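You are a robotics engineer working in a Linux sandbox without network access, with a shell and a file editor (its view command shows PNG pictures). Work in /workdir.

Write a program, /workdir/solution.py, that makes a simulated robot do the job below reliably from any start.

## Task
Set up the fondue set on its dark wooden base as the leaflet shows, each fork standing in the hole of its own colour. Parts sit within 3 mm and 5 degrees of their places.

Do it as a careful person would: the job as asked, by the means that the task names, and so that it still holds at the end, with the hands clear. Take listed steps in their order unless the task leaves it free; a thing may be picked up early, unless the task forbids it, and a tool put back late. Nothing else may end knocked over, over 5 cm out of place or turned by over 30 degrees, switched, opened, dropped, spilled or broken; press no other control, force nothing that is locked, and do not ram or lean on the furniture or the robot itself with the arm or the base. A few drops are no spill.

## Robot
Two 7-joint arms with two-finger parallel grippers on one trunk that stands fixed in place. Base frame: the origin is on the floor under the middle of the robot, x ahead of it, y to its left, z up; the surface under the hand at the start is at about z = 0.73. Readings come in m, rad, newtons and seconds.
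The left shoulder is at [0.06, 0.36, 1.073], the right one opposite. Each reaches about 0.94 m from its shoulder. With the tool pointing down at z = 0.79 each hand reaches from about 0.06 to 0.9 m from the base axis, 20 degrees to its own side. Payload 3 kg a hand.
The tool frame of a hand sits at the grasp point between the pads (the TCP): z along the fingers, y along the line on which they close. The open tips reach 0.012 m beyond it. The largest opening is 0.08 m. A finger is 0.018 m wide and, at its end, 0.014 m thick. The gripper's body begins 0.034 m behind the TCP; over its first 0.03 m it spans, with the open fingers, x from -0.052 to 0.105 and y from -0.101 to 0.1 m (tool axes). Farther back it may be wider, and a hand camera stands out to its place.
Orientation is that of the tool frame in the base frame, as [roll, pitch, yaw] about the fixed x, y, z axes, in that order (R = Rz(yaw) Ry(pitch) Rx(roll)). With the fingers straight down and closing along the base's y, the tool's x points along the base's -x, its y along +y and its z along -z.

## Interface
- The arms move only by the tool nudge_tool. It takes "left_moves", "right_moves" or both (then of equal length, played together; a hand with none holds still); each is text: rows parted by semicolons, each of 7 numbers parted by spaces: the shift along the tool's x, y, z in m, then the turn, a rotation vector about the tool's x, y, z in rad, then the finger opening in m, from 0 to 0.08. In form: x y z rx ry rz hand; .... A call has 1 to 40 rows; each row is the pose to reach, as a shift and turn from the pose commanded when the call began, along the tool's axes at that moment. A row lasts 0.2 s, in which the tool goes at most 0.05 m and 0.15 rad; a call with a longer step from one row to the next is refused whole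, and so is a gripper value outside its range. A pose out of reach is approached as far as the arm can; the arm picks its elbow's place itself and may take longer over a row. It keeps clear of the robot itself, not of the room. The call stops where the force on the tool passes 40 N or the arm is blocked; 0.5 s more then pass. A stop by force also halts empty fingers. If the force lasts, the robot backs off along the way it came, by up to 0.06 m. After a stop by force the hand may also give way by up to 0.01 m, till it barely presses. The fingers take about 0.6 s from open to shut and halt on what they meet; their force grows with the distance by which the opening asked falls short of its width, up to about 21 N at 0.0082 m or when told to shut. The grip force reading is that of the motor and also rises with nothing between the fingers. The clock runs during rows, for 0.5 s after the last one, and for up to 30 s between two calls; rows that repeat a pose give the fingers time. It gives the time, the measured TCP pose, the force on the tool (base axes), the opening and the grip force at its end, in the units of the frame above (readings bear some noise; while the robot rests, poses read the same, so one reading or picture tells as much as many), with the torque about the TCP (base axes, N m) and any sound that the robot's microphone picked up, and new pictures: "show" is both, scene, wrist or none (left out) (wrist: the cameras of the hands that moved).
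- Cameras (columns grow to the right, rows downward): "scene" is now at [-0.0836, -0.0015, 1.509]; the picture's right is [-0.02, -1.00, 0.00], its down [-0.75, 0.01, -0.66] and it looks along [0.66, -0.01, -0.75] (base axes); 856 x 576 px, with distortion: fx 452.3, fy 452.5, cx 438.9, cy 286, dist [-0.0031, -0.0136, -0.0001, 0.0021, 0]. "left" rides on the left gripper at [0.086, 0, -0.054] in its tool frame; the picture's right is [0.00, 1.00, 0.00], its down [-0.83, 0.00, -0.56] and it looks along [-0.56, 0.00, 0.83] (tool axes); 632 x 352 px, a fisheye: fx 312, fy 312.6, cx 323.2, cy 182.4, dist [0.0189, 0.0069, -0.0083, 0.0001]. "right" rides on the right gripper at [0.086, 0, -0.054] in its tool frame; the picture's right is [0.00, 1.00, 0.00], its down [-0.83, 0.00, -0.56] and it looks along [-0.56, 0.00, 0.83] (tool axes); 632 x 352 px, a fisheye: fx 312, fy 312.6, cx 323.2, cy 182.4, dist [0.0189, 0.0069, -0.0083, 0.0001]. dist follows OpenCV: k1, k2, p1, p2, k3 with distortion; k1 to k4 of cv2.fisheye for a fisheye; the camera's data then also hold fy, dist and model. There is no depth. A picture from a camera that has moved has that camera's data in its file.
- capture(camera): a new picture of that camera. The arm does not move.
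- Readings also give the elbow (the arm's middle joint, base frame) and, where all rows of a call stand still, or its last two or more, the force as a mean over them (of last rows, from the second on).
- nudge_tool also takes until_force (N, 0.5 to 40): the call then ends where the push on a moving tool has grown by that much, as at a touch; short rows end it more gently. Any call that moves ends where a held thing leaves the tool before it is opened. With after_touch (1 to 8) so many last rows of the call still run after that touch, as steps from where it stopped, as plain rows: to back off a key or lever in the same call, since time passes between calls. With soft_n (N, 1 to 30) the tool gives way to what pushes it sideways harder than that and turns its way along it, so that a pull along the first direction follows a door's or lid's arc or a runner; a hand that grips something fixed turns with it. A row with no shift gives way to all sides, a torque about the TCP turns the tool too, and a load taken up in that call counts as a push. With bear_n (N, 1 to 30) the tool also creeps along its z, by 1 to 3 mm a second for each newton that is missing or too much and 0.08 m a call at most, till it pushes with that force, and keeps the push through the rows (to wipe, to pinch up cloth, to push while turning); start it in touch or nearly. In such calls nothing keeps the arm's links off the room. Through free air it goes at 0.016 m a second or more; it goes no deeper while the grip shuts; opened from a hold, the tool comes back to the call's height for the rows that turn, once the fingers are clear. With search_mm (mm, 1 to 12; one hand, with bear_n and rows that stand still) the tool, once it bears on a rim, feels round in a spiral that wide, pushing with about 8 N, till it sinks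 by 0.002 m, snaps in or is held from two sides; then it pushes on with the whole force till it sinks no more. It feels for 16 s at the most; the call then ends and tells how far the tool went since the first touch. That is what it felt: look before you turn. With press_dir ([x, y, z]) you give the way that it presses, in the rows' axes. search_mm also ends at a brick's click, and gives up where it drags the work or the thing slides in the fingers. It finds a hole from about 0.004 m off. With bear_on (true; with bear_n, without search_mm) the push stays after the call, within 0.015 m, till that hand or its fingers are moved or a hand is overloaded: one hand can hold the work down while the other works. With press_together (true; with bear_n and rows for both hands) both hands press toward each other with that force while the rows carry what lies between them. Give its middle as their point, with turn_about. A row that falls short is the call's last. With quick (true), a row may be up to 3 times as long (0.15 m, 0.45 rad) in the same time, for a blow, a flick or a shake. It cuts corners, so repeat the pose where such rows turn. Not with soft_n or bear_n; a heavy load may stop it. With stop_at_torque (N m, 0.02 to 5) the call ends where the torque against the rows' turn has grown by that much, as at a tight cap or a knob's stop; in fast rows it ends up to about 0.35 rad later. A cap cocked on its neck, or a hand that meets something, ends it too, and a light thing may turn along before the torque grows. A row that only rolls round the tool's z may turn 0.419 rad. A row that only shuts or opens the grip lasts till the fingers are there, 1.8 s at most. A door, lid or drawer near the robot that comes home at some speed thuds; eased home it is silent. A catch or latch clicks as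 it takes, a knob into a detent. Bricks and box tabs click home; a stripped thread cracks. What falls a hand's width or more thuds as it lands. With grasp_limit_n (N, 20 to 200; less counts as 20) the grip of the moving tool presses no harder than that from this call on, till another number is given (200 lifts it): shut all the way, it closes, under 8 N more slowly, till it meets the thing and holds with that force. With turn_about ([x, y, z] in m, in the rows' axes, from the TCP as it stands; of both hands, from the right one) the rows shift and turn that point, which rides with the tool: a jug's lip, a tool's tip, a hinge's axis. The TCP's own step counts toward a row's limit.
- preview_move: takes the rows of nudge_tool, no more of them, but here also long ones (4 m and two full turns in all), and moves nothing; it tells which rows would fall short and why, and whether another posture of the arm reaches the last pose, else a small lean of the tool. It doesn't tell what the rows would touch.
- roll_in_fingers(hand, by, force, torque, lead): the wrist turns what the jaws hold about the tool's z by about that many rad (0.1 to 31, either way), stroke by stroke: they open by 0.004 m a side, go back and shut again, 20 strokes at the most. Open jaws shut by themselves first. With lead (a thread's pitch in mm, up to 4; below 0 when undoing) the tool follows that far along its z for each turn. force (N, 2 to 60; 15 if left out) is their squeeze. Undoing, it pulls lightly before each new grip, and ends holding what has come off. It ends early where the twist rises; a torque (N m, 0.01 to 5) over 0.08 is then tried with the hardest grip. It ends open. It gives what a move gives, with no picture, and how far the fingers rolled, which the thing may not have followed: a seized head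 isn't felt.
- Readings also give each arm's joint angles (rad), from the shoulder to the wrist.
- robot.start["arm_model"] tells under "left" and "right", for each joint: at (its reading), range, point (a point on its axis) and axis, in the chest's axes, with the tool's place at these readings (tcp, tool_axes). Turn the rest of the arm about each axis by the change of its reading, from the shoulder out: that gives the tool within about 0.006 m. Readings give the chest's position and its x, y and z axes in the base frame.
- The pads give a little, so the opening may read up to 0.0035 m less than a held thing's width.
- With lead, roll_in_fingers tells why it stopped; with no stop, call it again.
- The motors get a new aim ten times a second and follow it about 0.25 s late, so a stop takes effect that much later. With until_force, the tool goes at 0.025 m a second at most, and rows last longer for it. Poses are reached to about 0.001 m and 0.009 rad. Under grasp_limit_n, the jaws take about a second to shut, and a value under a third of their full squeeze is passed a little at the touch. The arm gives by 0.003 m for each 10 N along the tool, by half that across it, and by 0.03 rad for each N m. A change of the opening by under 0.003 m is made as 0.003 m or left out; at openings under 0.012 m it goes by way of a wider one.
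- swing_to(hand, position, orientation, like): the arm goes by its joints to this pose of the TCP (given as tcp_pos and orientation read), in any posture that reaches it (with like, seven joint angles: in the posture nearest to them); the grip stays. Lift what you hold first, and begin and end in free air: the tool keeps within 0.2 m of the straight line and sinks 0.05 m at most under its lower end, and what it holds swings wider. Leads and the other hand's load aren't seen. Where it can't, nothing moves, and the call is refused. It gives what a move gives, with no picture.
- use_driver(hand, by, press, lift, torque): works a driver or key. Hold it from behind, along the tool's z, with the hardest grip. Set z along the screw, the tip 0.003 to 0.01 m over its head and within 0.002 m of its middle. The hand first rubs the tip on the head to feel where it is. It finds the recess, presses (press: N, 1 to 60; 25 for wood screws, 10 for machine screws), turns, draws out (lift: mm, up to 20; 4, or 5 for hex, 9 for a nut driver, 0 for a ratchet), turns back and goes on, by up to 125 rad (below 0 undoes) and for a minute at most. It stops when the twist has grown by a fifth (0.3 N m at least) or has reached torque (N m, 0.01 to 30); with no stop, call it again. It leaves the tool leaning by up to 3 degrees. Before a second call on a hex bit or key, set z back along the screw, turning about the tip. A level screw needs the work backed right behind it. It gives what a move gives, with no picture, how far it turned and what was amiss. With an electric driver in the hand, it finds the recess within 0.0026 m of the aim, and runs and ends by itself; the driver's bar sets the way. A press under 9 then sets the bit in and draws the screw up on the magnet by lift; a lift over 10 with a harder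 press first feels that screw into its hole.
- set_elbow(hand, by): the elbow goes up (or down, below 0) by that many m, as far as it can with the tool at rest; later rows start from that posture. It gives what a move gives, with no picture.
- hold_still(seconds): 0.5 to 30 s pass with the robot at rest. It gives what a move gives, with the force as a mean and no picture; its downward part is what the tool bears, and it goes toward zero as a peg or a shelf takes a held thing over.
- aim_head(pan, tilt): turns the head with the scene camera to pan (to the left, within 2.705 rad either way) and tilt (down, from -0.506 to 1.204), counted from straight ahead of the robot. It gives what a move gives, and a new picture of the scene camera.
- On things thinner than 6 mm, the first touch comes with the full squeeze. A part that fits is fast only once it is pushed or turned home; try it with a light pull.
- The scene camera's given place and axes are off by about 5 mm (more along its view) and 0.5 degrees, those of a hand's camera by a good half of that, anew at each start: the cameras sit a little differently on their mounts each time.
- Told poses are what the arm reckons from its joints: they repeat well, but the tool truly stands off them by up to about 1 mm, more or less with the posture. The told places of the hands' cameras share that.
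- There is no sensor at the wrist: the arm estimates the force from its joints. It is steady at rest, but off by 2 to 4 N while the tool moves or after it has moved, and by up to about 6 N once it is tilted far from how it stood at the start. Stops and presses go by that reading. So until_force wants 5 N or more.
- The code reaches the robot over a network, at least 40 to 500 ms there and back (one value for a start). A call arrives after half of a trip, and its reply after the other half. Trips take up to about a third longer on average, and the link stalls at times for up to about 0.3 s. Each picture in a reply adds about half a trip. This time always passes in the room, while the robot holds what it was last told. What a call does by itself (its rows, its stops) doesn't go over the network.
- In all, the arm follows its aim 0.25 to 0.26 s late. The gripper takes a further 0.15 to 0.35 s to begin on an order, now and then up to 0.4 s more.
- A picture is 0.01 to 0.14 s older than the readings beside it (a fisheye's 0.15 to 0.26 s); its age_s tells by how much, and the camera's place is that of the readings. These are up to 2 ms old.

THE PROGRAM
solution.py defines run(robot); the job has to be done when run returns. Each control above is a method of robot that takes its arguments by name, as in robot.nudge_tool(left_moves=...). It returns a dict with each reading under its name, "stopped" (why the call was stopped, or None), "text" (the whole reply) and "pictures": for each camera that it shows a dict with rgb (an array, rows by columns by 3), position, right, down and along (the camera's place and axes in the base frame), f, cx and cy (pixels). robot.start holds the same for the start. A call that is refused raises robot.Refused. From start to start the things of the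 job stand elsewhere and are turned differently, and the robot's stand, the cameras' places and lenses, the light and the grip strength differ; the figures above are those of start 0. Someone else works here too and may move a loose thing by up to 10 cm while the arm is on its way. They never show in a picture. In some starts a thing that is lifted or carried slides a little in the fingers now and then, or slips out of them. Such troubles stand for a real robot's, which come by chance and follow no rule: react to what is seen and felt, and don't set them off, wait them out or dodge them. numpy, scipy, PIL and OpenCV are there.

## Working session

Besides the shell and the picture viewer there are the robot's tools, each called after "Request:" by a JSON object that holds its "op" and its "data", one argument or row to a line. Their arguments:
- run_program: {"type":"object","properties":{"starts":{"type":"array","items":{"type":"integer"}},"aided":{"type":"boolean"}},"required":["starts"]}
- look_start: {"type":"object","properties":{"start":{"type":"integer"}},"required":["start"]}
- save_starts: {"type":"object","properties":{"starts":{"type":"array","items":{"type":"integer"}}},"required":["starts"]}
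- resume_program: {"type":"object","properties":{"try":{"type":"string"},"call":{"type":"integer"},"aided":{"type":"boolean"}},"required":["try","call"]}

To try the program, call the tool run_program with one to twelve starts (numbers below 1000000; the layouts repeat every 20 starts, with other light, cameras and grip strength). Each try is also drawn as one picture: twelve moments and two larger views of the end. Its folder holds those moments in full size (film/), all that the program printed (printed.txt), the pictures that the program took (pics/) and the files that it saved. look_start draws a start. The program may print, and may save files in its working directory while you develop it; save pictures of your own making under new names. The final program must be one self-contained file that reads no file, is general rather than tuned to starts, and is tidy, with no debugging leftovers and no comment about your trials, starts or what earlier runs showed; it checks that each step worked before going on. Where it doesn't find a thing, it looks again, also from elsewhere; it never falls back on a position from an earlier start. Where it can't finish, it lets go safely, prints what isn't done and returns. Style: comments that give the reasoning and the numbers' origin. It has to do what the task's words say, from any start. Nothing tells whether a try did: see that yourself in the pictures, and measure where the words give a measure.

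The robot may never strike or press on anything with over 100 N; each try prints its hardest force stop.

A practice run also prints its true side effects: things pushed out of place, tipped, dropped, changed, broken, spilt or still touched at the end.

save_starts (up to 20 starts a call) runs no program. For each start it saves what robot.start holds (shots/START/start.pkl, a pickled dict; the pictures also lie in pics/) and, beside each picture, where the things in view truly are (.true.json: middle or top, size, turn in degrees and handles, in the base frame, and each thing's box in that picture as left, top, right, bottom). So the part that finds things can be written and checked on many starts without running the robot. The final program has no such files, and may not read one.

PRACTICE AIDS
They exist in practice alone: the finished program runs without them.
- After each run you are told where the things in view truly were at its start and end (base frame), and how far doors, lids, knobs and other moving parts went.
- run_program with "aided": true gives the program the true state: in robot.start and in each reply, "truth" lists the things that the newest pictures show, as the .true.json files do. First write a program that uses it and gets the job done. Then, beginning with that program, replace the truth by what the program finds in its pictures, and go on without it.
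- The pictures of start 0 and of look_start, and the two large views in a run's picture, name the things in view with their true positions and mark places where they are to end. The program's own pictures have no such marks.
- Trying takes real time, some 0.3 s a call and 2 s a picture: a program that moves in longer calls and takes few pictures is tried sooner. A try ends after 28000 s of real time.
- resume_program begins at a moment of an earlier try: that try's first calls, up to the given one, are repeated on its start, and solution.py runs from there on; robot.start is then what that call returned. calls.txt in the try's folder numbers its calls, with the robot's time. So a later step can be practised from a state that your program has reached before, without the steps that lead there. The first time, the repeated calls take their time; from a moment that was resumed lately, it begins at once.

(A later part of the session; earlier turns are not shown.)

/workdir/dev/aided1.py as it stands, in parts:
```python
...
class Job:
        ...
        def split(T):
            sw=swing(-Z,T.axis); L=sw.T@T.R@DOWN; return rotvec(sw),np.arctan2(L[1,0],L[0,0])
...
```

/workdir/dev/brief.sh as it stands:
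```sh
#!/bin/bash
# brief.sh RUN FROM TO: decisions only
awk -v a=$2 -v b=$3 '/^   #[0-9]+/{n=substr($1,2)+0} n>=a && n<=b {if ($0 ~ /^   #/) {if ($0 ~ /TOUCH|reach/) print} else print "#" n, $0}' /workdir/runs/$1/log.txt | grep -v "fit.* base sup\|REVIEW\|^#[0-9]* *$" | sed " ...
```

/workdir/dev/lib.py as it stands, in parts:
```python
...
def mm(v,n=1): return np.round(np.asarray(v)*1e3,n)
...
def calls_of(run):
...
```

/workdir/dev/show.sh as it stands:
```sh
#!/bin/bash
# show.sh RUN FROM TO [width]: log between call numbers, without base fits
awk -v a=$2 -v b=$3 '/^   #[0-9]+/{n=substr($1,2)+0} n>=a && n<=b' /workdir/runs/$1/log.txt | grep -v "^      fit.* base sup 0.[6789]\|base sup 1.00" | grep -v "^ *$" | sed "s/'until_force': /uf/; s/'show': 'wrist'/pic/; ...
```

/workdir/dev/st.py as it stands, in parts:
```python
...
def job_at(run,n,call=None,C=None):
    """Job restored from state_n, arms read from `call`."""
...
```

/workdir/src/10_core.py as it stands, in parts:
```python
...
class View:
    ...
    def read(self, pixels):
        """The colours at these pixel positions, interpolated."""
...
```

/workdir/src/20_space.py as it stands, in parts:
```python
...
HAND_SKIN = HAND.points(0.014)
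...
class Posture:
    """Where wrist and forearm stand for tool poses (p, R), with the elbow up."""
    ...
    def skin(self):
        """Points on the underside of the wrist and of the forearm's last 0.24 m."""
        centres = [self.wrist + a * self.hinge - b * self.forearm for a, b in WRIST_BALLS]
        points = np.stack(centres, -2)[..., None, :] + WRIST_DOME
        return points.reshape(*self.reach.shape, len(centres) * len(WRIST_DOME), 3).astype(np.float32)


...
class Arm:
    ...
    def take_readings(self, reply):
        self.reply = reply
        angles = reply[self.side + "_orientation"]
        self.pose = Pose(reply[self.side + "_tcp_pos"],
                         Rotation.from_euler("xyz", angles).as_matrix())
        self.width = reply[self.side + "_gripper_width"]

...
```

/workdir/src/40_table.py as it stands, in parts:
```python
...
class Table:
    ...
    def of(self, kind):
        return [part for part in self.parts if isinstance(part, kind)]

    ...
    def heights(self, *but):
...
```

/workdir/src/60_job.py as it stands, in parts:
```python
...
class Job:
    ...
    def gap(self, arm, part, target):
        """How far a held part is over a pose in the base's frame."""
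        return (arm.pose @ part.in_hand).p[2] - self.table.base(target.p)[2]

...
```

Request:
{"op": "resume_program", "data": {
  "try": "020_start105",
  "call": 114,
  "aided": true
}}

```text
start 105: the program ran to its end; ended at 3638 s after 561 calls; force stops 6, the hardest at 47 N; side effects: none; picture: runs/021_start105/film.png
truly, at the start (base frame, m): burner cup middle [0.461, 0.082, 0.757], turned -79.0 degrees; burner crown middle [0.528, -0.088, 0.751], turned 3.0 degrees; stand leg middle [0.515, -0.15, 0.786], turned 90.0 degrees; stand leg middle [0.515, -0.195, 0.786], turned 90.0 degrees; stand leg middle [0.515, -0.24, 0.786], turned 90.0 degrees; pot ring middle [0.695, -0.43, 0.751], turned 90.0 degrees; cheese pot middle [0.716, 0.18, 0.779], turned 14.0 degrees; splash collar middle [0.537, -0.35, 0.751], turned 90.0 degrees; fondue fork middle [0.525, 0.253, 0.836], turned 90.0 degrees; fondue fork middle [0.525, 0.127, 0.836], turned 90.0 degrees; fondue fork middle [0.525, 0.295, 0.836], turned 90.0 degrees; fondue fork middle [0.525, 0.085, 0.836], turned 90.0 degrees; fondue fork middle [0.525, 0.211, 0.836], turned 90.0 degrees; fondue fork middle [0.525, 0.169, 0.836], turned 90.0 degrees; fondue base middle [0.677, -0.1, 0.761], turned 90.0 degrees; peg middle [0.355, 0.255, 0.738], turned -175.0 degrees
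truly, at the end (base frame, m): burner cup middle [0.725, -0.062, 0.767], turned -107.0 degrees; burner crown middle [0.726, -0.062, 0.79], turned -6.0 degrees; stand leg middle [0.761, -0.015, 0.794], turned 106.0 degrees; stand leg middle [0.749, -0.117, 0.794], turned 84.0 degrees; stand leg middle [0.667, -0.056, 0.794], turned 92.0 degrees; pot ring middle [0.726, -0.063, 0.833], turned -156.0 degrees; cheese pot middle [0.726, -0.062, 0.871], turned -97.0 degrees; splash collar middle [0.725, -0.061, 0.915], turned 99.0 degrees; fondue fork middle [0.762, -0.194, 0.846], turned 84.0 degrees; fondue fork middle [0.626, 0.005, 0.825], turned 109.0 degrees; fondue fork middle [0.662, -0.183, 0.846], turned 84.0 degrees; fondue fork middle [0.596, 0.139, 0.836], turned 98.0 degrees; fondue fork middle [0.634, 0.103, 0.768], turned 21.0 degrees; fondue fork middle [0.603, 0.223, 0.836], turned 124.0 degrees; teal t-shirt middle [0.418, 0.578, 0.752], its own corners (two of the hem, then the upper outer ends) [[0.376, 0.598, 0.731], [0.411, 0.564, 0.752], [0.334, 0.645, 0.733], [0.386, 0.504, 0.731]], the middle of its top edge [0.518, 0.656, 0.734], 24% lying open; fondue leaflet middle [0.35, -0.3, 0.863], turned 90.0 degrees
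 TROUBLES #8 practice drop, #59 practice drop, #94 no hand camera can get a view there, #99 the fork was not found, #144 no hand camera can get a view there, #150 the fork was not found, #151 the fork did not get to its place, #159 practice drop, #257 no hand camera can get a view there, #261 the fork was not found, #302 no hand camera can get a view there, #305 the fork was not found, #305 the fork did not get to its place, #330 practice drop, #337 stopped in row 40 (right hand): the force on the, #338 stopped in row 14 (right hand): the force on the, #339 stopped in row 14 (right hand): the force on the, #340 stopped in row 14 (right hand): the force on the, #341 stopped in row 15 (right hand): the force on the, #342 stopped in row 14 (right hand): the force on the, #342 the fork did not get to its place, #354 nothing is there to bear the fork, #371 nothing is there to bear the fork, #404 nothing is there to bear the fork, #441 nothing is there to bear the fork, #458 nothing is there to bear the fork, #491 nothing is there to bear the fork, #520 nothing is there to bear the fork, #537 nothing is there to bear the fork, #560 the fork did not get to its place misfits cu0.3 cr0.2 le0.2 le0.2 le0.2 ri0.3 po0.3 co0.2 foinf foinf foinf foinf fo39.2 fo63.9 []
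```

```bash
cd /workdir; dev/brief.sh 021_start105 0 100 165 | grep -v "find fork False" | head -90
```

```text
# CARRY fork
# plan right score 0.67 lean 15 grip [ 0. -0. 175.] target [-127. -50. 10.]
#2 fit[0] sup 0.99 view 0.77 p [525.3 252.2 738.6] tilt 0.2 yaw 89.7 marks 1.00/52 |  [ 0.2 -0.5 -0.4] tilt 0.0 yaw 90.0
#2 plan right score 0.65 lean 15 grip [ 0. 0. 175.] target [-127. -50. 10.]
#2 GRASP right score 0.65 lean 15 grip [ 0. 0. 175.] target [-127. -50. 10.]
#5 fit[1] sup 0.92 view 1.00 p [524.9 252.1 802.7] tilt 0.4 yaw 89.7 held tcp [ -0. -1. 175.5] marks 0.94/52 |  [ 0.3 -0.4 -0.3] tilt 0.0 yaw 90.0
#5 INSERT fork
#8 PRACTICE DROP
#10 fit[2] sup 0.20 view 0.91 p [ 559.9 -202.6 739.5] tilt 0.1 yaw 90.0 loose marks 0.26/32 NOSHOW |  [-68. -3.5 63.5] tilt 73.0 yaw 93.0
#10 find True 10s
#10 fit[3] sup 0.96 view 0.77 p [ 532.6 -197.7 758.5] tilt 87.3 yaw 89.1 FOUND marks 1.00/32 |  [ 1.5 -0.2 -9.9] tilt 73.0 yaw 93.0
#10 fork: practice drop
#10 CARRY fork
#11 fit[4] sup 0.39 view 0.53 p [ 543.7 -212.7 762.6] tilt 88.9 yaw 100.9 loose marks 0.49/17 NOSHOW |  [10.9 4.9 -8.5] tilt 73.0 yaw 93.0
#11 find True 8s
#11 fit[5] sup 0.63 view 0.82 p [ 534.3 -213. 756.5] tilt 82.3 yaw 101.9 FOUND marks 0.95/30 |  [ 0.4 5.7 -3.5] tilt 73.0 yaw 93.0
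#12 fit[6] sup 0.67 view 1.00 p [ 536.5 -196.5 744.9] tilt 72.8 yaw 91.5 marks 0.90/29 |  [1.1 0. 0.7] tilt 73.0 yaw 93.0
#12 plan right score 0.50 lean 17 HANDOVER grip [ 3. 10. 25.] target [ 32. 158. 253.]
#13 fit[7] sup 0.87 view 0.62 p [ 536.2 -196.1 745. ] tilt 72.8 yaw 91.3 loose marks 0.70/7 |  [0.8 0. 0.6] tilt 73.0 yaw 93.0
#13 plan right score 0.50 lean 18 HANDOVER grip [ 3. 10. 25.] target [ 32. 158. 253.]
#13 GRASP right score 0.50 lean 18 HANDOVER grip [ 3. 10. 25.] target [ 32. 158. 253.]
#16 fit[8] sup 0.88 view 0.34 p [ 536.7 -196.6 808.1] tilt 73.4 yaw 121.4 held tcp [ 2.1 7.6 23.8] marks 0.00/0 |  [ 1.6 0.5 -2.2] tilt 72.0 yaw 92.0
#16 HAND_OVER 
#17 fit[9] sup 0.81 view 0.34 p [520. -69.4 991.9] tilt 44.7 yaw -165.0 kept tcp [ 2.1 7.6 23.8] marks 0.00/0 |  [ 0.9 1.8 -1.1] tilt 44.0 yaw 177.0
#19 fit[10] sup 0.65 view 0.77 p [520.4 -71.2 993. ] tilt 44.8 yaw -164.9 loose marks 0.59/32 |  [1.1 0.1 0.9] tilt 44.0 yaw 174.0
#20 fit[11] sup 0.66 view 0.77 p [519.9 -70.5 992.4] tilt 44.5 yaw -165.0 loose marks 0.92/32 |  [0.8 0.5 0.5] tilt 44.0 yaw 174.0
#20 GRASP left score 1.00 lean 45 grip [ -0. 0. 175.] target [353. 152. 0.]
#25 fit[12] sup 0.89 view 0.99 p [ 519.1 -70.9 1057.7] tilt 44.4 yaw -164.5 held tcp [ -2.6 -0.3 174.4] marks 0.94/31 |  [-0.8 -0.1 1.1] tilt 44.0 yaw -169.0
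#25 INSERT fork
#28 fit[13] sup 0.78 view 0.99 p [527.9 252.7 803.1] tilt 0.2 yaw 89.6 kept tcp [ -2.6 -0.3 174.4] marks 0.94/31 |  [-0.9 -0.1 0.1] tilt 0.0 yaw 89.0
#29 fit[15] sup 0.78 view 0.99 p [525.4 252.7 782.7] tilt 0.2 yaw 89.6 kept tcp [ -2.6 -0.3 174.4] marks 0.98/31 |  [-0.3 -0.1 0.7] tilt 0.0 yaw 89.0
#30 fit[17] sup 0.77 view 0.99 p [525.1 253.7 777.4] tilt 0.2 yaw 89.6 kept tcp [ -2.6 -0.3 174.4] marks 1.00/31 |  [-0.7 -0.1 0.4] tilt 0.0 yaw 89.0
 #31 t547 L rows 32 {uf6} -> p [526.6 250.8 913.9] F [-0.1 -0.2 -0.3] w 2.8 TOUCH e3/0 
#34 fit[19] sup 0.80 view 0.74 p [524.7 252.9 738.6] tilt 0.3 yaw 90.2 marks 0.86/40 NOSHOW |  [-0.9 -0.3 -0.4] tilt 0.0 yaw 90.0
#34 find False 11s
#34 => off [480. 202. -10.] tilt 0.0 yaw 0.0 misfit inf
#34 CARRY fork
#34 SEEK fork
#35 find True 11s
#35 fit[20] sup 1.00 view 0.72 p [524.2 253.1 738.5] tilt 0.2 yaw 90.0 FOUND marks 1.00/32 |  [-0.9 -0.1 -0.5] tilt 0.0 yaw 90.0
#36 fit[21] sup 0.99 view 0.73 p [524.6 252.6 738.6] tilt 0.2 yaw 90.0 marks 1.00/32 |  [-0.1 -0.5 -0.4] tilt 0.0 yaw 90.0
#36 plan right score 0.97 lean 8 grip [ 0. 0. 175.] target [-127. -50. 10.]
#39 fit[22] sup 0.76 view 0.63 p [528.7 251.9 738.6] tilt 1.7 yaw 90.0 marks 0.94/32 NOSHOW |  [ 0.8 -1.8 -0.5] tilt 0.0 yaw 90.0
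#39 find False 11s
#39 SEEK fork
#40 find True 10s
#40 fit[23] sup 1.00 view 0.72 p [525.6 251.3 738.5] tilt 0.3 yaw 90.0 FOUND marks 1.00/32 |  [ 0.2 -2. -0.5] tilt 0.0 yaw 90.0
#41 fit[24] sup 0.97 view 0.72 p [525.7 251.3 738.4] tilt 0.3 yaw 90.0 marks 1.00/32 |  [ 0.4 -2.1 -0.6] tilt 0.0 yaw 90.0
#41 plan right score 0.94 lean 8 grip [ 0. 0. 175.] target [-127. -50. 10.]
#42 GRASP right score 0.94 lean 8 grip [ 0. 0. 175.] target [-127. -50. 10.]
#45 fit[25] sup 0.93 view 0.99 p [526.3 253.1 803.1] tilt 0.3 yaw 90.0 held tcp [ -1.5 -0.1 175.8] marks 1.00/31 |  [ 0.9 -0.2 -0.9] tilt 0.0 yaw 90.0
#45 INSERT fork
#46 fit[26] sup 0.86 view 0.99 p [ 725.3 -226.5 813.6] tilt 0.5 yaw 89.6 held tcp [ -1.7 -0. 175.8] marks 0.93/31 |  [ 1.1 0.6 -0.4] tilt 0.0 yaw 89.0
#47 fit[28] sup 0.85 view 0.99 p [ 727.7 -226.2 792.7] tilt 0.0 yaw 90.1 kept tcp [ -1.7 -0. 175.8] marks 0.96/31 |  [ 0.7 -0.2 -0.3] tilt 0.0 yaw 90.0
#48 fit[30] sup 0.84 view 0.99 p [ 727.7 -227.1 788.2] tilt 0.0 yaw 90.2 kept tcp [ -1.7 -0. 175.8] marks 0.90/31 |  [ 0.7 -0.1 -0.8] tilt 0.0 yaw 90.0
 #49 t657 R rows 32 {uf6} -> p [ 727.9 -228.4 924. ] F [-1. 1.7 3.1] w 2.8 TOUCH e63/-9 
#52 fit[33] sup 0.77 view 0.73 p [ 728.8 -227. 748.8] tilt 0.4 yaw 89.7 marks 0.85/44 |  [ 1.2 -0.1 -0.2] tilt 0.0 yaw 90.0
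#52 => off [-0. -0.2 -0. ] tilt 0.4 yaw -0.0 misfit 0.07
#52 CARRY fork
#52 plan right score 0.64 lean 0 grip [ 0. 0. 175.] target [-127. 0. 10.]
#53 fit[34] sup 0.87 view 0.75 p [526.5 125.7 738.8] tilt 0.4 yaw 89.7 marks 1.00/44 |  [ 1. -0.9 -0.2] tilt 0.0 yaw 90.0
#53 plan right score 0.67 lean 7 grip [ 0. 0. 175.] target [-127. 0. 10.]
#53 GRASP right score 0.67 lean 7 grip [ 0. 0. 175.] target [-127. 0. 10.]
#56 fit[35] sup 0.91 view 1.00 p [525.5 124.9 803.2] tilt 0.4 yaw 89.8 held tcp [ 0. -0.1 175.8] marks 0.99/52 |  [ 0.6 -0.5 -0.8] tilt 0.0 yaw 90.0
#56 INSERT fork
#59 PRACTICE DROP
#61 fit[36] sup 0.15 view 1.00 p [540.1 -23.8 739. ] tilt 0.1 yaw 90.0 loose marks 0.26/32 NOSHOW |  [-34.7 12.2 9. ] tilt 28.0 yaw 84.0
#61 find True 11s
#61 fit[37] sup 0.92 view 0.99 p [543.9 -7. 738.9] tilt 26.5 yaw 47.9 FOUND marks 0.85/32 |  [-0.1 -1.2 -1.3] tilt 28.0 yaw 84.0
#61 fork: practice drop
#62 fit[39] sup 1.00 view 0.72 p [ 726.7 -228.5 748.2] tilt 0.2 yaw 89.6 marks 1.00/38 |  [-0.1 -1.1 -0.8] tilt 0.0 yaw 90.0
#62 CARRY fork
#63 fit[40] sup 0.60 view 1.00 p [537.1 -21.9 758.3] tilt 70.2 yaw 114.6 loose marks 0.68/32 |  [ 45.1 52. -35.8] tilt 28.0 yaw 84.0
#64 fit[41] sup 0.41 view 1.00 p [532.4 -41. 782.2] tilt 82.2 yaw 121.3 marks 0.53/32 NOSHOW |  [ 38. 47.3 -31.6] tilt 28.0 yaw 84.0
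#64 SEEK fork
#65 find False 10s
#68 find True 11s
#68 fit[42] sup 0.84 view 0.80 p [560.7 -7.5 728.5] tilt 21.0 yaw 41.4 FOUND marks 0.79/32 |  [ 5.6 -0.1 -7.9] tilt 28.0 yaw 84.0
#69 fit[43] sup 0.30 view 0.94 p [611.4 19.8 781.1] tilt 101.3 yaw -58.7 loose marks 0.00/32 NOSHOW |  [-44.2 5.2 -64.9] tilt 28.0 yaw 84.0
#69 find True 11s
#69 fit[44] sup 0.57 view 1.00 p [539. -15.3 749.4] tilt 63.3 yaw 112.4 FOUND marks 0.62/32 |  [ 44.6 52.6 -34.1] tilt 28.0 yaw 84.0
#70 fit[45] sup 0.48 view 0.97 p [544.3 -5.1 738.1] tilt 40.0 yaw 105.2 marks 0.46/32 NOSHOW |  [ 31.6 34. -14.6] tilt 28.0 yaw 84.0
#72 find False 10s
#73 find False 10s
#75 find True 10s
#75 fit[46] sup 0.81 view 0.91 p [544.2 -1.2 746.2] tilt 89.8 yaw 14.0 FOUND marks 0.89/23 |  [ -7.3 -59.3 -80.5] tilt 28.0 yaw 84.0
#76 fit[47] sup 0.27 view 0.96 p [543.7 -6.4 745.7] tilt 89.4 yaw 22.6 loose marks 0.44/28 NOSHOW |  [ 6. -60. -80.2] tilt 28.0 yaw 84.0
#76 find True 11s
#76 fit[48] sup 0.67 view 0.59 p [538.4 -17.2 750.5] tilt 65.8 yaw 109.1 FOUND marks 0.64/14 |  [ 46. 50.4 -36.7] tilt 28.0 yaw 84.0
#77 fit[49] sup 0.54 view 0.95 p [543.7 -7.4 740.1] tilt 39.2 yaw 100.3 marks 0.59/16 NOSHOW |  [ 29.8 24.9 -11.7] tilt 28.0 yaw 84.0
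```

View /workdir/runs/021_start105/film.png

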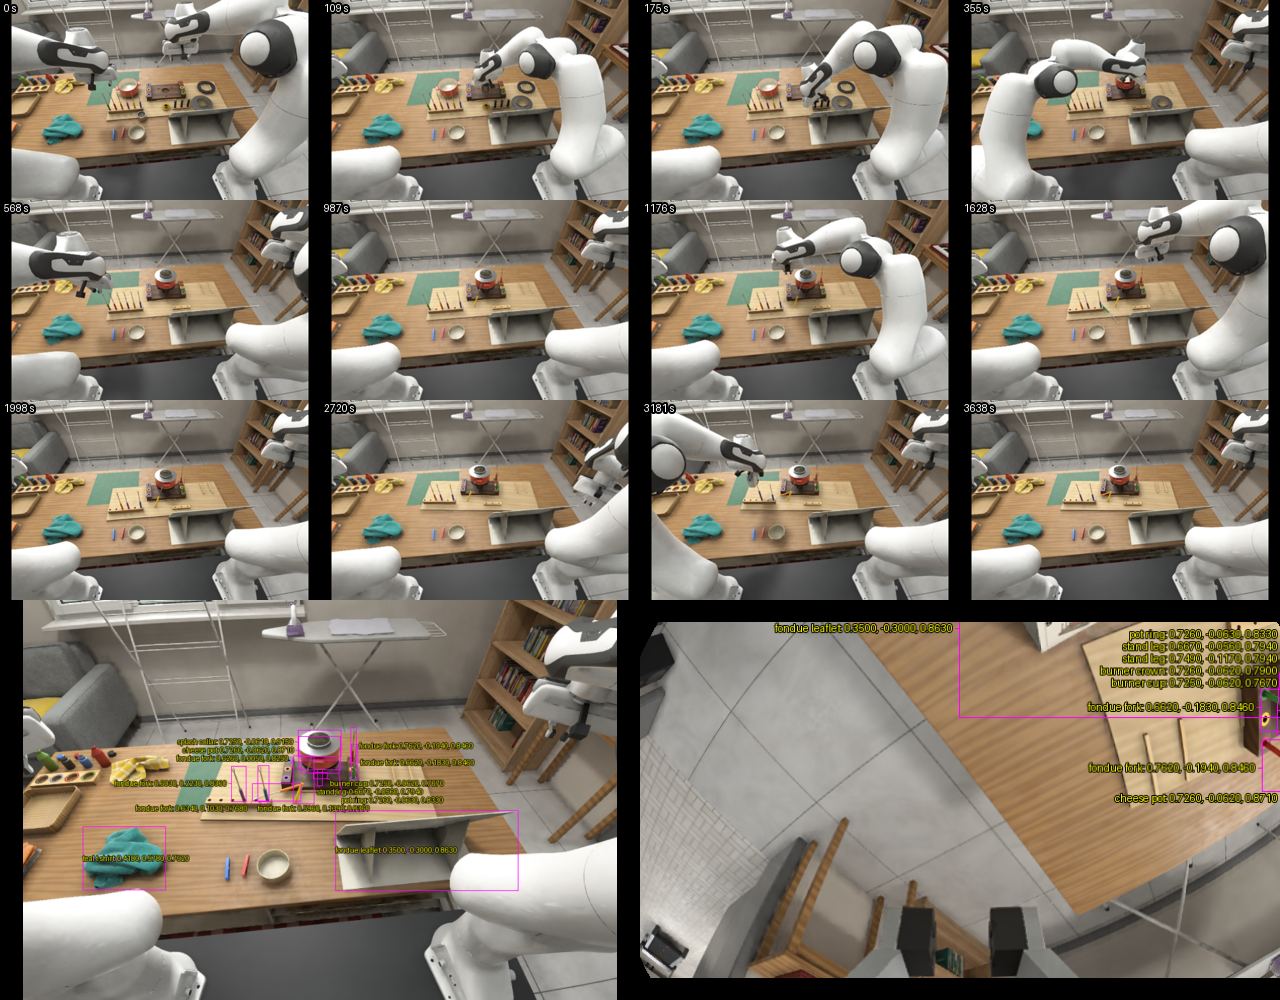

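```bash
cd /workdir; dev/brief.sh 021_start105 151 215 165 | grep -v "find fork False\|find False" | head -50; dev/show.sh 021_start105 326 343 200 | grep -v "fit.* base"| cut -c1-220
```

```text
#151 fit[70] sup 0.99 view 0.72 p [ 726.8 -228.6 748.5] tilt 0.4 yaw 89.7 marks 0.98/38 |  [ 0.3 -1.2 -0.5] tilt 0.0 yaw 90.0
#151 GAVE UP the did not get to its place
#151 CARRY fork
#151 plan right score 0.89 lean 22 grip [ 0. 0. 175.] target [-127. 50. 10.]
#153 fit[71] sup 0.77 view 0.74 p [526.2 296.3 738.2] tilt 0.5 yaw 89.8 marks 0.73/36 |  [ 1.6 0.6 -0.8] tilt 0.0 yaw 90.0
#153 plan right score 0.90 lean 22 grip [ 0. 0. 175.] target [-127. 50. 10.]
#153 GRASP right score 0.90 lean 22 grip [ 0. 0. 175.] target [-127. 50. 10.]
#156 fit[72] sup 0.83 view 1.00 p [525.3 298. 802.7] tilt 0.6 yaw 89.8 held tcp [ 0. -2.4 176. ] marks 0.78/52 |  [ 0.3 1. -1.3] tilt 0.0 yaw 90.0
#156 INSERT fork
#159 PRACTICE DROP
#161 fit[73] sup 0.15 view 1.00 p [558.6 40.3 738.3] tilt 0.1 yaw 90.0 loose marks 0.01/32 NOSHOW |  [ 33.5 -44.8 -0.7] tilt 0.0 yaw 90.0
#161 find True 10s
#161 fit[74] sup 0.79 view 1.00 p [567.9 80.2 750.8] tilt 94.8 yaw -57.6 FOUND marks 0.94/32 |  [-1. -1.1 -2.3] tilt 90.0 yaw -55.0
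#161 fork: practice drop
#162 fit[76] sup 0.98 view 0.72 p [ 727. -228.9 748.4] tilt 0.5 yaw 89.7 marks 1.00/38 |  [ 0.5 -1.2 -0.6] tilt 0.0 yaw 90.0
#162 CARRY fork
#163 fit[77] sup 0.70 view 0.69 p [565.5 88.6 748.1] tilt 93.2 yaw -51.0 loose marks 0.74/32 |  [ 2.8 -1.7 -2.3] tilt 90.0 yaw -55.0
#164 fit[78] sup 0.71 view 0.98 p [568.8 85.5 742.7] tilt 89.0 yaw -54.8 marks 0.75/32 |  [ 2.2 0. -0.5] tilt 90.0 yaw -55.0
#164 plan right score 0.50 lean 22 LAY grip [ -3. 10. 148.] target [-203. 110. 5.]
#165 fit[79] sup 0.78 view 0.41 p [569.1 85.7 743. ] tilt 88.9 yaw -54.8 loose marks 0.83/26 NOSHOW |  [ 2.5 0.3 -0.3] tilt 90.0 yaw -55.0
#165 SEEK fork
#166 find True 8s
#166 fit[80] sup 0.74 view 0.96 p [568.6 83.5 742.6] tilt 89.3 yaw -55.7 FOUND marks 0.88/32 |  [ 1.5 -1.2 -1.2] tilt 90.0 yaw -55.0
#167 fit[81] sup 0.62 view 0.69 p [567.1 87.5 746.2] tilt 91.7 yaw -52.8 loose marks 0.67/32 |  [ 2.9 -1.1 -1.8] tilt 90.0 yaw -55.0
#168 fit[82] sup 0.74 view 0.99 p [568.5 85.2 742.8] tilt 89.0 yaw -55.1 marks 0.73/32 |  [ 1.9 -0.2 -0.5] tilt 90.0 yaw -55.0
#168 plan right score 0.50 lean 22 LAY grip [ -3. 10. 148.] target [-203. 110. 5.]
#169 GRASP right score 0.50 lean 22 LAY grip [ -3. 10. 148.] target [-203. 110. 5.]
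#172 fit[83] sup 1.00 view 0.04 p [568.4 86.5 807.1] tilt 88.9 yaw -55.0 kept tcp [ -1.7 6.4 148.8] marks 1.00/4 NOSHOW |  [1. 1.7 4. ] tilt 84.0 yaw -62.0
 #174 t1696 R rows 11 {uf6} -> p [ 564.9 -452.5 752.8] F [-0.6 0.1 2.7] w 2.8 TOUCH e36/-3 
#176 fit[84] sup 0.89 view 0.66 p [ 568.3 -302.3 744. ] tilt 90.0 yaw -0.9 loose marks 0.90/32 |  [ 0.8 1.8 -1.1] tilt 90.0 yaw 0.0
#176 => off [-171.7 60. -101.5] tilt 90.1 yaw -90.7 misfit 69.44
#176 CARRY fork
#177 fit[85] sup 0.78 view 1.00 p [ 568.9 -303.5 742.3] tilt 88.6 yaw -1.1 loose marks 0.50/32 |  [ 0.9 0.6 -0.2] tilt 90.0 yaw 0.0
#178 fit[86] sup 0.72 view 1.00 p [ 568.2 -304. 744.1] tilt 89.5 yaw -0.8 marks 0.50/32 |  [ 0.8 -0. -0. ] tilt 90.0 yaw 0.0
#178 plan right score 0.82 lean 14 HANDOVER grip [ 5. 9. 55.] target [ 32. 158. 253.]
#180 fit[87] sup 0.84 view 0.92 p [ 566.5 -304.5 741.9] tilt 89.7 yaw -0.4 loose marks 0.91/32 |  [-0.2 -0.5 -2.6] tilt 90.0 yaw 0.0
#180 plan right score 0.04 lean 15 HANDOVER grip [-0. 10. 55.] target [ 32. 158. 253.]
#180 plan right score 0.23 lean 0 LAY grip [ -0. 8. 188.] target [-203. 110. 5.]
#181 fit[88] sup 0.81 view 0.30 p [ 566.6 -304.5 742. ] tilt 89.7 yaw -0.4 loose marks 0.94/28 |  [-0.1 -0.5 -2.5] tilt 90.0 yaw 0.0
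#181 plan right score 0.26 lean 0 LAY grip [ -0. 8. 188.] target [-203. 110. 5.]
#181 GRASP right score 0.26 lean 0 LAY grip [ -0. 8. 188.] target [-203. 110. 5.]
 #182 t1737 R rows 19 {uf8} -> p [ 565.3 -492.9 751. ] F [-0.9 3. 0.2] w 17.8 TOUCH e19/0 
#185 fit[89] sup 0.99 view 0.33 p [ 567.4 -304.3 808.6] tilt 90.2 yaw -0.6 held tcp [ -0. 8.5 188.2] marks 1.00/30 |  [ 0.6 -0.3 -0.8] tilt 90.0 yaw -119.0
 #187 t1749 R rows 12 {uf6} -> p [ 566.6 -491.9 751.1] F [-1.1 1.3 2.1] w 1.8 TOUCH e20/0 
#189 fit[90] sup 0.50 view 0.32 p [ 567.2 -305.3 744. ] tilt 90.0 yaw -0.7 loose marks 0.51/30 NOSHOW |  [ 3.1 -1.3 -1. ] tilt 90.0 yaw 0.0
#189 => off [-174. 60.9 -102.9] tilt 89.7 yaw -90.2 misfit inf
#189 CARRY fork
#189 SEEK fork
#190 find True 4s
#190 fit[91] sup 0.87 view 1.00 p [ 565.9 -303.7 741.3] tilt 88.3 yaw -0.9 FOUND marks 0.99/32 |  [ 1.4 0.4 -0.7] tilt 90.0 yaw 0.0
 #326 t2801 L rows 3 {} -> p [674. 22.5 924.9] F [0.1 0.4 3.5] w 3.2 e59/-8 
 #327 t2804 L rows 11 {pic} -> p [674. 23.1 988.2] F [-0.9 0.3 0.5] w 3.2 e54/-8 
 fit[165] fork sup 0.84 view 0.99 p [675.3 23.8 812.7] d [ 0.4 -0.9 0. ] tilt 1.7 yaw 43.7 held tcp [ 3.8 0.6 176.1] best 0.84 [0. 0. 0.] marks 0.91/31 | vs truth [-5.9 -5.2 -9.3] tilt 1.0 yaw 45.0
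INSERT fork
 #328 t2806 L rows 1 {} -> p [674.9 23.9 988.8] F [-0.8 0.8 -1.4] w 3.2 e51/-6 
 #329 t2808 L rows 6 {} -> p [675.4 26.5 990.5] F [-0.7 0.5 -0.8] w 17.1 e48/-5 
 #330 t2810 L rows 3 {} -> p [675.4 26.4 990.5] F [-0.7 0.5 -0.7] w 0.0 e48/-5 
PRACTICE DROP
 #331 t2812 L rows 3 {} -> p [675.4 26.4 990.5] F [-0.7 0.5 -0.6] w 17.8 e48/-5 
 #332 t2815 L rows 9 {pic} -> p [ 674.9 26. 1060.6] F [ 1.2 0.1 -0.1] w 17.8 e42/-5 
 fit[167] fork sup 0.31 view 0.71 p [675.3 32.3 748.4] d [-2.8 6.3 -0.1] tilt 1.5 yaw 43.8 marks 0.48/32 NOSHOW | vs truth [48.3 30.7 19.4] tilt 29.0 yaw 109.0
 find fork True 12s
 fit[168] fork sup 0.74 view 0.85 p [670.1 20.7 796.9] d [-0. -0. 0.] tilt 107.2 yaw -156.7 FOUND marks 1.00/18 | vs truth [-1.6 2.3 0.2] tilt 88.0 yaw 21.0
fork: practice drop
REVIEW 
CARRY fork
 #333 t2830 L rows 11 {pic} -> p [ 688.4 200.9 1002.5] F [ 0.1 0.5 -1.3] w 17.8 e36/-2 
 fit[169] fork sup 0.69 view 1.00 p [680. 20.8 796.6] d [10.1 0.4 0.4] tilt 105.5 yaw -149.4 loose marks 1.00/32 | vs truth [ 0.6 -0.5 2.7] tilt 88.0 yaw 21.0
 #334 t2836 L rows 21 {} -> p [ 569.9 68.3 1010.3] F [0.3 0.8 0.9] w 17.8 e11/0 
 #335 t2838 L rows 5 {pic} -> p [563.5 60.7 965.1] F [-0.3 2.2 -0.9] w 17.8 e15/0 
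 fit[170] fork sup 0.80 view 0.70 p [667.1 10.9 767.3] d [-12.9 -9.9 -29.3] tilt 90.0 yaw -159.1 marks 1.00/32 | vs truth [-0.8 -1.2 -0.6] tilt 88.0 yaw 21.0
 plan fork right score 0.98 merit -1.04 lean 15 HANDOVER grip [ 2. 8. 110.] target [ 31. 158. 253.]
 #336 t2847 L rows 26 {} -> p [ 418.6 619.9 1119.4] F [-1.3 0.5 0.8] w 17.8 e48/-2 
 #337 t2856 R rows 40 {} -> p [631.1 120.3 891.2] F [-2.5 1. 7.8] w 17.8 TOUCH e31/-2 clock: 2856.4 | left_tcp_pos: [0.4184, 0.6197, 1.1195] | left_orientation: [-3.138, 0.003, -2.541] | left_contact_
fork: stopped in row 40 (right hand): the force on the tool passed its limit at 42 N (the readings are from after the stop); the commanded pose is now the measured one
REVIEW 
CARRY fork
 plan fork right score 0.98 merit -0.94 lean 15 HANDOVER grip [ 2. 8. 110.] target [ 31. 158. 253.]
 #338 t2862 R rows 15 {pic} -> p [630.5 116.7 888.4] F [-1. 1. 6.3] w 17.8 TOUCH e35/-3 clock: 2862.3 | left_tcp_pos: [0.4184, 0.6199, 1.1195] | left_orientation: [-3.138, 0.003, -2.541] | left_contac
fork: stopped in row 14 (right hand): the force on the tool passed its limit at 45 N (the readings are from after the stop); the commanded pose is now the measured one
REVIEW 
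CARRY fork
 plan fork right score 0.98 merit -0.94 lean 15 HANDOVER grip [ 2. 8. 110.] target [ 31. 158. 253.]
 #339 t2868 R rows 15 {pic} -> p [630.4 118. 881.7] F [-0.6 2.5 -1. ] w 17.8 TOUCH e35/-3 clock: 2867.8 | left_tcp_pos: [0.4192, 0.6207, 1.119] | left_orientation: [-3.138, 0.003, -2.541] | left_conta
fork: stopped in row 14 (right hand): the force on the tool passed its limit at 47 N (the readings are from after the stop); the commanded pose is now the measured one
REVIEW 
CARRY fork
 plan fork right score 0.98 merit -0.94 lean 15 HANDOVER grip [ 2. 8. 110.] target [ 31. 158. 253.]
 #340 t2873 R rows 15 {pic} -> p [630.8 114.3 863.1] F [-2.1 -0.9 0.4] w 17.8 TOUCH e40/-3 clock: 2873.2 | left_tcp_pos: [0.4196, 0.6197, 1.1178] | left_orientation: [-3.14, 0.0, -2.543] | left_contac
fork: stopped in row 14 (right hand): the force on the tool passed its limit at 43 N (the readings are from after the stop); the commanded pose is now the measured one
REVIEW 
CARRY fork
 plan fork right score 0.98 merit -0.94 lean 15 HANDOVER grip [ 2. 8. 110.] target [ 31. 158. 253.]
 #341 t2879 R rows 16 {pic} -> p [629.5 119.9 888. ] F [-1.2 0.7 3.3] w 17.8 TOUCH e41/-5 clock: 2879.0 | left_tcp_pos: [0.4175, 0.6196, 1.1197] | left_orientation: [-3.138, 0.004, -2.541] | left_cont
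fork: stopped in row 15 (right hand): the force on the tool passed its limit at 44 N (the readings are from after the stop); the commanded pose is now the measured one
REVIEW 
CARRY fork
 plan fork right score 0.98 merit -0.94 lean 15 HANDOVER grip [ 2. 8. 110.] target [ 31. 158. 253.]
 #342 t2884 R rows 15 {pic} -> p [630.1 117.4 878.7] F [-1.8 1.5 -1.4] w 17.8 TOUCH e43/-3 clock: 2884.4 | left_tcp_pos: [0.4198, 0.6203, 1.1184] | left_orientation: [-3.138, 0.002, -2.541] | left_con
fork: stopped in row 14 (right hand): the force on the tool passed its limit at 44 N (the readings are from after the stop); the commanded pose is now the measured one
REVIEW 
GAVE UP the fork did not get to its place
CARRY fork
 plan fork left score 1.00 merit 1.00 lean 0 grip [ 0. 0. 175.] target [127. 50. 10.]
 #343 t2894 R rows 38 {} -> p [ 418.6 -620. 1121.1] F [-1.4 1.5 1.6] w 17.8 e20/0 
```

```bash
cd /workdir; cat dev/joints.py | head -20; cat > /tmp/r.py <<'E'
exec(open('/workdir/dev/st.py').read())
import os; print(sorted(f for f in os.listdir('/workdir/runs/021_start105') if f.startswith('state')))
job,C=job_at('021_start105',332,336); T=job.table
for n in (335,336,337,338,339,340,342):
    r=C[n][2]; print(n,np.round(r['right_joint angles'],2),r['right_elbow'],np.round(r['right_tcp_pos'],3),np.round(r['right_orientation'],2))
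    print('   ',[(t['name'][-6:],np.round(t['centre'],3).tolist(),t['tilt']) for t in r['truth'] if 'fork' in t['name'] or 'pot' in t['name']])
arm=job.arms[1]; arm.take_readings(C[337][2]); P=Posture(arm,arm.pose.p,arm.pose.R); print(P.wrist,P.elbow,P.hinge,P.forearm,P.ease)
for p in T.of(Fork): print(p.lost,p.fallen,mm((T.base@p.pose).p,0),np.degrees(p.pose.tilt).round())
print(C[337][1]['right_moves'].split(';')[-3:])
H=T.heights(); print('gaps',H.gap(P.skin(),.0),H.gap(P.skin(),.04),H.gap(arm.pose(HAND_SKIN),0),H.gap(arm.pose(HAND_SKIN),.015))
E
python /tmp/r.py; ls runs/021_start105/pics | sed -n '1,400p' | grep -n "33[5-9]\|34[0-3]"
```

```text
import sys,pickle,glob,numpy as np
exec(open('/workdir/dev/lib.py').read())
for run in sys.argv[1:]:
    C=[]
    for n in sorted(glob.glob(f'/workdir/runs/{run}/calls_*.pkl')):
        f=open(n,'rb')
        while True:
            try: c=pickle.load(f); c[2]['pictures']={}; C.append(c)
            except EOFError: break
    if not C: continue
    A={s:Arm(FakeRobot(C[0][2]),s) for s in('left','right')}
    for s in A:
        Q=[];D=[];N=[]
        for i,c in enumerate(C):
            r=c[2]
            if s+'_elbow' in r:
                P=pose_of(r,s); D.append(np.linalg.norm(r[s+'_elbow']-Posture(A[s],P.p,P.R).elbow)); Q.append(r[s+'_joint angles']); N.append(i)
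        Q=np.array(Q);D=np.array(D);N=np.array(N); odd=(np.abs(Q[:,0])>1.6)|(np.abs(Q[:,2])>1.6)
        print(run,s,'q1 %.2f..%.2f q3 %.2f..%.2f q5 %.2f..%.2f'%(Q[:,0].min(),Q[:,0].max(),Q[:,2].min(),Q[:,2].max(),Q[:,4].min(),Q[:,4].max()),'dev p50/p90/max',mm(np.percentile(D,[50,90,100]),0),'odd from',N[odd][:1],odd.sum())
['state_000.pkl', 'state_010.pkl', 'state_034.pkl', 'state_052.pkl', 'state_062.pkl', 'state_100.pkl', 'state_151.pkl', 'state_162.pkl', 'state_176.pkl', 'state_189.pkl', 'state_219.pkl', 'state_231.pkl', 'state_264.pkl', 'state_305.pkl', 'state_322.pkl', 'state_332.pkl', 'state_337.pkl', 'state_338.pkl', 'state_339.pkl', 'state_340.pkl', 'state_341.pkl', 'state_342.pkl', 'state_361.pkl', 'state_394.pkl', 'state_429.pkl', 'state_448.pkl', 'state_481.pkl', 'state_510.pkl', 'state_527.pkl']
335 [-0.3  -0.36 -0.29  2.31 -0.11  1.19  0.06] [0.016, -0.371, 1.397] [ 0.42  -0.62   1.121] [-3.14 -0.    2.54]
    [('t ring', [0.726, -0.063, 0.834], 0), ('se pot', [0.726, -0.062, 0.871], 0), ('e fork', [0.762, -0.194, 0.846], 0), ('e fork', [0.626, 0.004, 0.826], 29), ('e fork', [0.662, -0.183, 0.846], 0), ('e fork', [0.596, 0.139, 0.836], 0), ('e fork', [0.634, 0.103, 0.768], 88), ('e fork', [0.604, 0.222, 0.836], 0)]
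336 [-0.3  -0.36 -0.29  2.31 -0.11  1.19  0.06] [0.016, -0.371, 1.397] [ 0.42  -0.62   1.121] [-3.14 -0.    2.54]
    [('t ring', [0.726, -0.063, 0.834], 0), ('se pot', [0.726, -0.062, 0.871], 0), ('e fork', [0.762, -0.194, 0.846], 0), ('e fork', [0.626, 0.004, 0.826], 29), ('e fork', [0.662, -0.183, 0.846], 0), ('e fork', [0.596, 0.139, 0.836], 0), ('e fork', [0.634, 0.103, 0.768], 88), ('e fork', [0.604, 0.222, 0.836], 0)]
337 [ 0.52  0.71  0.22  1.59 -0.33  0.6  -1.  ] [0.283, -0.2122, 1.2599] [0.631 0.12  0.891] [-2.87  0.04 -1.22]
    [('t ring', [0.726, -0.063, 0.834], 0), ('se pot', [0.726, -0.062, 0.871], 0), ('e fork', [0.762, -0.194, 0.846], 0), ('e fork', [0.626, 0.004, 0.826], 29), ('e fork', [0.662, -0.183, 0.846], 0), ('e fork', [0.596, 0.139, 0.836], 0), ('e fork', [0.634, 0.103, 0.768], 88), ('e fork', [0.604, 0.222, 0.836], 0)]
338 [ 0.49  0.71  0.24  1.6  -0.34  0.6  -1.01] [0.286, -0.216, 1.26] [0.63  0.117 0.888] [-2.88  0.04 -1.21]
    [('t ring', [0.726, -0.063, 0.833], 0), ('se pot', [0.726, -0.062, 0.871], 0), ('e fork', [0.762, -0.194, 0.846], 0), ('e fork', [0.626, 0.004, 0.826], 29), ('e fork', [0.662, -0.183, 0.846], 0), ('e fork', [0.597, 0.14, 0.836], 2), ('e fork', [0.634, 0.103, 0.768], 88), ('e fork', [0.604, 0.222, 0.836], 0)]
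339 [ 0.5   0.72  0.24  1.6  -0.39  0.6  -0.97] [0.287, -0.214, 1.2562] [0.63  0.118 0.882] [-2.87  0.02 -1.21]
    [('t ring', [0.726, -0.063, 0.833], 0), ('se pot', [0.726, -0.062, 0.871], 0), ('e fork', [0.762, -0.194, 0.846], 0), ('e fork', [0.626, 0.004, 0.826], 29), ('e fork', [0.662, -0.183, 0.846], 0), ('e fork', [0.598, 0.136, 0.836], 3), ('e fork', [0.634, 0.103, 0.768], 88), ('e fork', [0.604, 0.222, 0.836], 0)]
340 [ 0.48  0.76  0.26  1.59 -0.39  0.6  -0.97] [0.295, -0.2151, 1.247] [0.631 0.114 0.863] [-2.9   0.03 -1.22]
    [('t ring', [0.726, -0.063, 0.833], 0), ('se pot', [0.726, -0.062, 0.871], 0), ('e fork', [0.762, -0.194, 0.846], 0), ('e fork', [0.626, 0.004, 0.826], 29), ('e fork', [0.662, -0.183, 0.846], 0), ('e fork', [0.591, 0.135, 0.836], 4), ('e fork', [0.634, 0.103, 0.768], 88), ('e fork', [0.604, 0.222, 0.836], 0)]
342 [ 0.46  0.74  0.29  1.59 -0.42  0.62 -0.96] [0.2931, -0.2191, 1.254] [0.63  0.117 0.879] [-2.89  0.03 -1.21]
    [('t ring', [0.726, -0.063, 0.833], 0), ('se pot', [0.726, -0.062, 0.871], 0), ('e fork', [0.762, -0.194, 0.846], 0), ('e fork', [0.626, 0.004, 0.826], 29), ('e fork', [0.662, -0.183, 0.846], 0), ('e fork', [0.592, 0.138, 0.836], 2), ('e fork', [0.634, 0.103, 0.768], 88), ('e fork', [0.604, 0.222, 0.836], 0)]
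[0.52262128 0.03320286 1.06794687] [ 0.26264497 -0.18776283  1.2625704 ] [-0.69523758  0.71491843 -0.07440658] [ 0.5678009   0.4825998  -0.66685798] 1.0
True True [622. 138. 744.] 91.0
True True [767. 656. 735.] 90.0
False False [524. 169. 738.] 0.0
False True [670.  21. 797.] 107.0
True False [ 726. -229.  749.] 0.0
True False [ 627. -227.  749.] 0.0
['0.239463 0.723073 0.223308 0.103704 -0.326231 -2.505576 0.018000', '0.239389 0.723162 0.248005 0.103704 -0.326231 -2.505576 0.018000', '0.239315 0.723251 0.272702 0.103704 -0.326231 -2.505576 0.018000']
gaps 0.2508422 0.2186417 0.12766361237688462 0.1271823694598152
185:335_right.json
186:335_right.png
187:336_right.json
188:336_right.png
189:337_right.json
190:337_right.png
191:338_right.json
192:338_right.png
193:339_right.json
194:339_right.png
195:340_right.json
196:340_right.png
197:341_right.json
198:341_right.png
```

```bash
cd /workdir; cat > /tmp/r.py <<'E'
exec(open('/workdir/dev/st.py').read())
C=calls_of('021_start105'); last=None
for n,c in enumerate(C):
    r=c[2]
    for t in r.get('truth') or []:
        if t['name']=='cheese pot':
            if last is not None and np.linalg.norm(np.subtract(t['centre'],last[1]))>.002: print(last[0],n,last[1],t['centre'])
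            last=(n,t['centre'])
E
python /tmp/r.py; dev/brief.sh 021_start105 190 232 165 | grep -v "find fork False\|find False" | head -60
```

```text
243 244 [0.677, -0.1, 0.871] [0.726, -0.062, 0.871]
#190 find True 4s
#190 fit[91] sup 0.87 view 1.00 p [ 565.9 -303.7 741.3] tilt 88.3 yaw -0.9 FOUND marks 0.99/32 |  [ 1.4 0.4 -0.7] tilt 90.0 yaw 0.0
#191 fit[92] sup 0.78 view 1.00 p [ 565.8 -303.5 743.1] tilt 89.1 yaw -0.9 loose marks 0.50/32 |  [ 1.3 0.5 -0.4] tilt 90.0 yaw 0.0
#192 fit[93] sup 0.70 view 1.00 p [ 565. -303.4 744.5] tilt 89.6 yaw -0.7 marks 0.50/32 |  [0.9 0.6 0.2] tilt 90.0 yaw 0.0
#192 plan right score 0.81 lean 15 HANDOVER grip [ 5. 9. 55.] target [ 32. 158. 253.]
#194 fit[94] sup 0.87 view 0.94 p [ 563.4 -304.2 742.1] tilt 89.8 yaw -0.1 loose marks 0.93/32 |  [ 0.2 -0.2 -2.5] tilt 90.0 yaw 0.0
#194 plan right score 0.08 lean 15 HANDOVER grip [-0. 10. 55.] target [ 32. 158. 253.]
#194 plan right score 0.11 lean 0 HANDOVER grip [ -0. 8. 110.] target [ 32. 158. 253.]
#194 plan right score 0.11 lean 0 HANDOVER grip [ -0. 8. 110.] target [ 32. 158. 253.]
#194 plan right score 0.11 lean 0 HANDOVER grip [ -0. 8. 110.] target [ 32. 158. 253.]
#194 plan right score 0.11 lean 0 HANDOVER grip [ -0. 8. 110.] target [ 32. 158. 253.]
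#195 fit[95] sup 0.81 view 0.73 p [ 563.8 -304. 742.1] tilt 89.8 yaw -0.3 loose marks 0.83/32 |  [ 0.2 -0. -2.5] tilt 90.0 yaw 0.0
#195 plan right score 0.10 lean 0 HANDOVER grip [ -0. 8. 110.] target [ 32. 158. 253.]
#195 GRASP right score 0.10 lean 0 HANDOVER grip [ -0. 8. 110.] target [ 32. 158. 253.]
 #196 t1817 R rows 19 {uf8} -> p [ 562.3 -414.5 751. ] F [-0.3 1.4 2.5] w 17.8 TOUCH e94/-13 
#199 fit[96] sup 0.87 view 0.55 p [ 564. -303.3 813.4] tilt 93.1 yaw -0.7 held tcp [ -0.1 9.2 110.4] marks 0.93/15 |  [ 0.7 -0.1 -0.8] tilt 90.0 yaw 0.0
#199 HAND_OVER 
#201 fit[97] sup 0.68 view 0.54 p [519. -67.7 988.7] tilt 44.5 yaw -179.9 held tcp [ -0.1 8.9 110.4] marks 0.79/14 |  [ 0.8 0.3 -1.2] tilt 42.0 yaw 145.0
#203 fit[98] sup 0.72 view 0.78 p [518.4 -66.5 986.3] tilt 43.4 yaw -179.5 loose marks 0.86/21 |  [-1.3 -0.8 -2.3] tilt 42.0 yaw 145.0
#204 fit[99] sup 0.65 view 0.76 p [518.2 -66.5 986.5] tilt 43.4 yaw -179.7 loose marks 0.62/22 |  [-0.6 -0.8 -2. ] tilt 42.0 yaw 145.0
#204 GRASP left score 1.00 lean 43 grip [ -0. 0. 175.] target [227. 152. 0.]
#209 fit[100] sup 0.95 view 0.98 p [ 518.1 -66.5 1051.3] tilt 43.3 yaw 180.0 held tcp [ 1.8 -0.1 174.8] marks 0.97/30 |  [-0.5 -0.9 -0.1] tilt 43.0 yaw 178.0
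#209 INSERT fork
#211 fit[101] sup 0.68 view 0.98 p [528.2 125.8 802.5] tilt 0.2 yaw 89.8 kept tcp [ 1.8 -0.1 174.8] marks 0.84/30 |  [-0.1 -1. -1.5] tilt 0.0 yaw 88.0
#212 fit[103] sup 0.69 view 0.98 p [524.7 126.9 783.3] tilt 0.2 yaw 89.8 kept tcp [ 1.8 -0.1 174.8] marks 0.87/30 |  [-0.7 0. -0.7] tilt 0.0 yaw 88.0
#213 fit[105] sup 0.62 view 0.98 p [524.7 127.8 777.9] tilt 0.2 yaw 89.8 kept tcp [ 1.8 -0.1 174.8] marks 0.90/30 |  [-0.6 -0.1 -1.1] tilt 0.0 yaw 88.0
#214 fit[107] sup 0.69 view 0.98 p [524.8 126.7 777.8] tilt 0.2 yaw 89.8 kept tcp [ 1.8 -0.1 174.8] marks 0.85/30 |  [-0.5 -0.1 -1.2] tilt 0.0 yaw 88.0
#215 fit[109] sup 0.59 view 0.98 p [523.9 127.6 778.8] tilt 0.2 yaw 89.8 kept tcp [ 1.8 -0.1 174.8] marks 0.87/30 |  [-0.4 -0.2 -1.2] tilt 0.0 yaw 88.0
 #216 t1888 L rows 32 {uf6} -> p [524.1 128.6 912.5] F [-1.3 1.6 0.3] w 2.8 TOUCH e10/0 
#219 fit[111] sup 0.82 view 0.71 p [523.9 127.7 739.2] tilt 0.2 yaw 90.2 marks 0.94/42 |  [-1.3 -0.1 0.2] tilt 0.0 yaw 88.0
#219 => off [354.7 102.4 -10. ] tilt 0.2 yaw 0.2 misfit 123.11
#219 CARRY fork
#219 plan right score 0.67 lean 0 grip [ 0. 0. 175.] target [-127. 50. 10.]
#221 fit[112] sup 0.99 view 0.75 p [524.3 126.6 739.2] tilt 0.3 yaw 90.2 marks 1.00/44 |  [-0.5 -1. 0.2] tilt 0.0 yaw 88.0
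#221 plan right score 0.64 lean 0 grip [ 0. 0. 175.] target [-127. 50. 10.]
#221 GRASP right score 0.64 lean 0 grip [ 0. 0. 175.] target [-127. 50. 10.]
#224 fit[113] sup 0.99 view 1.00 p [525.7 125.9 803.9] tilt 0.6 yaw 90.2 held tcp [ -0.1 -1.1 175.3] marks 1.00/52 |  [ 0. -0.3 -0.1] tilt 0.0 yaw 88.0
#224 INSERT fork
#225 fit[114] sup 0.77 view 1.00 p [ 627.7 -226.9 813.5] tilt 0.2 yaw 90.3 held tcp [ -0.1 -0.7 175.3] marks 0.92/52 |  [-0.2 -0.6 0.5] tilt 0.0 yaw 90.0
#226 fit[116] sup 0.72 view 1.00 p [ 626.9 -227.6 793.2] tilt 0.2 yaw 90.3 kept tcp [ -0.1 -0.7 175.3] marks 0.88/52 |  [ 0. -0.3 0.2] tilt 0.0 yaw 90.0
#227 fit[118] sup 0.75 view 1.00 p [ 626.7 -227.4 787.8] tilt 0.2 yaw 90.3 kept tcp [ -0.1 -0.7 175.3] marks 0.89/52 |  [-0.2 -0.1 -0.2] tilt 0.0 yaw 90.0
 #228 t1939 R rows 32 {uf6} -> p [ 628. -226.7 924.7] F [-1.2 0.9 2.4] w 8.0 TOUCH e12/0 
#231 fit[121] sup 0.79 view 0.73 p [ 626.9 -226.9 748.6] tilt 0.2 yaw 89.7 marks 0.82/44 |  [ 0. -0.2 -0.4] tilt 0.0 yaw 90.0
#231 => off [ 0.4 -0.2 0. ] tilt 0.2 yaw -0.0 misfit 0.16
#231 CARRY fork
#231 plan left score 1.00 lean 0 grip [ 0. 0. 175.] target [127. -50. 10.]
```

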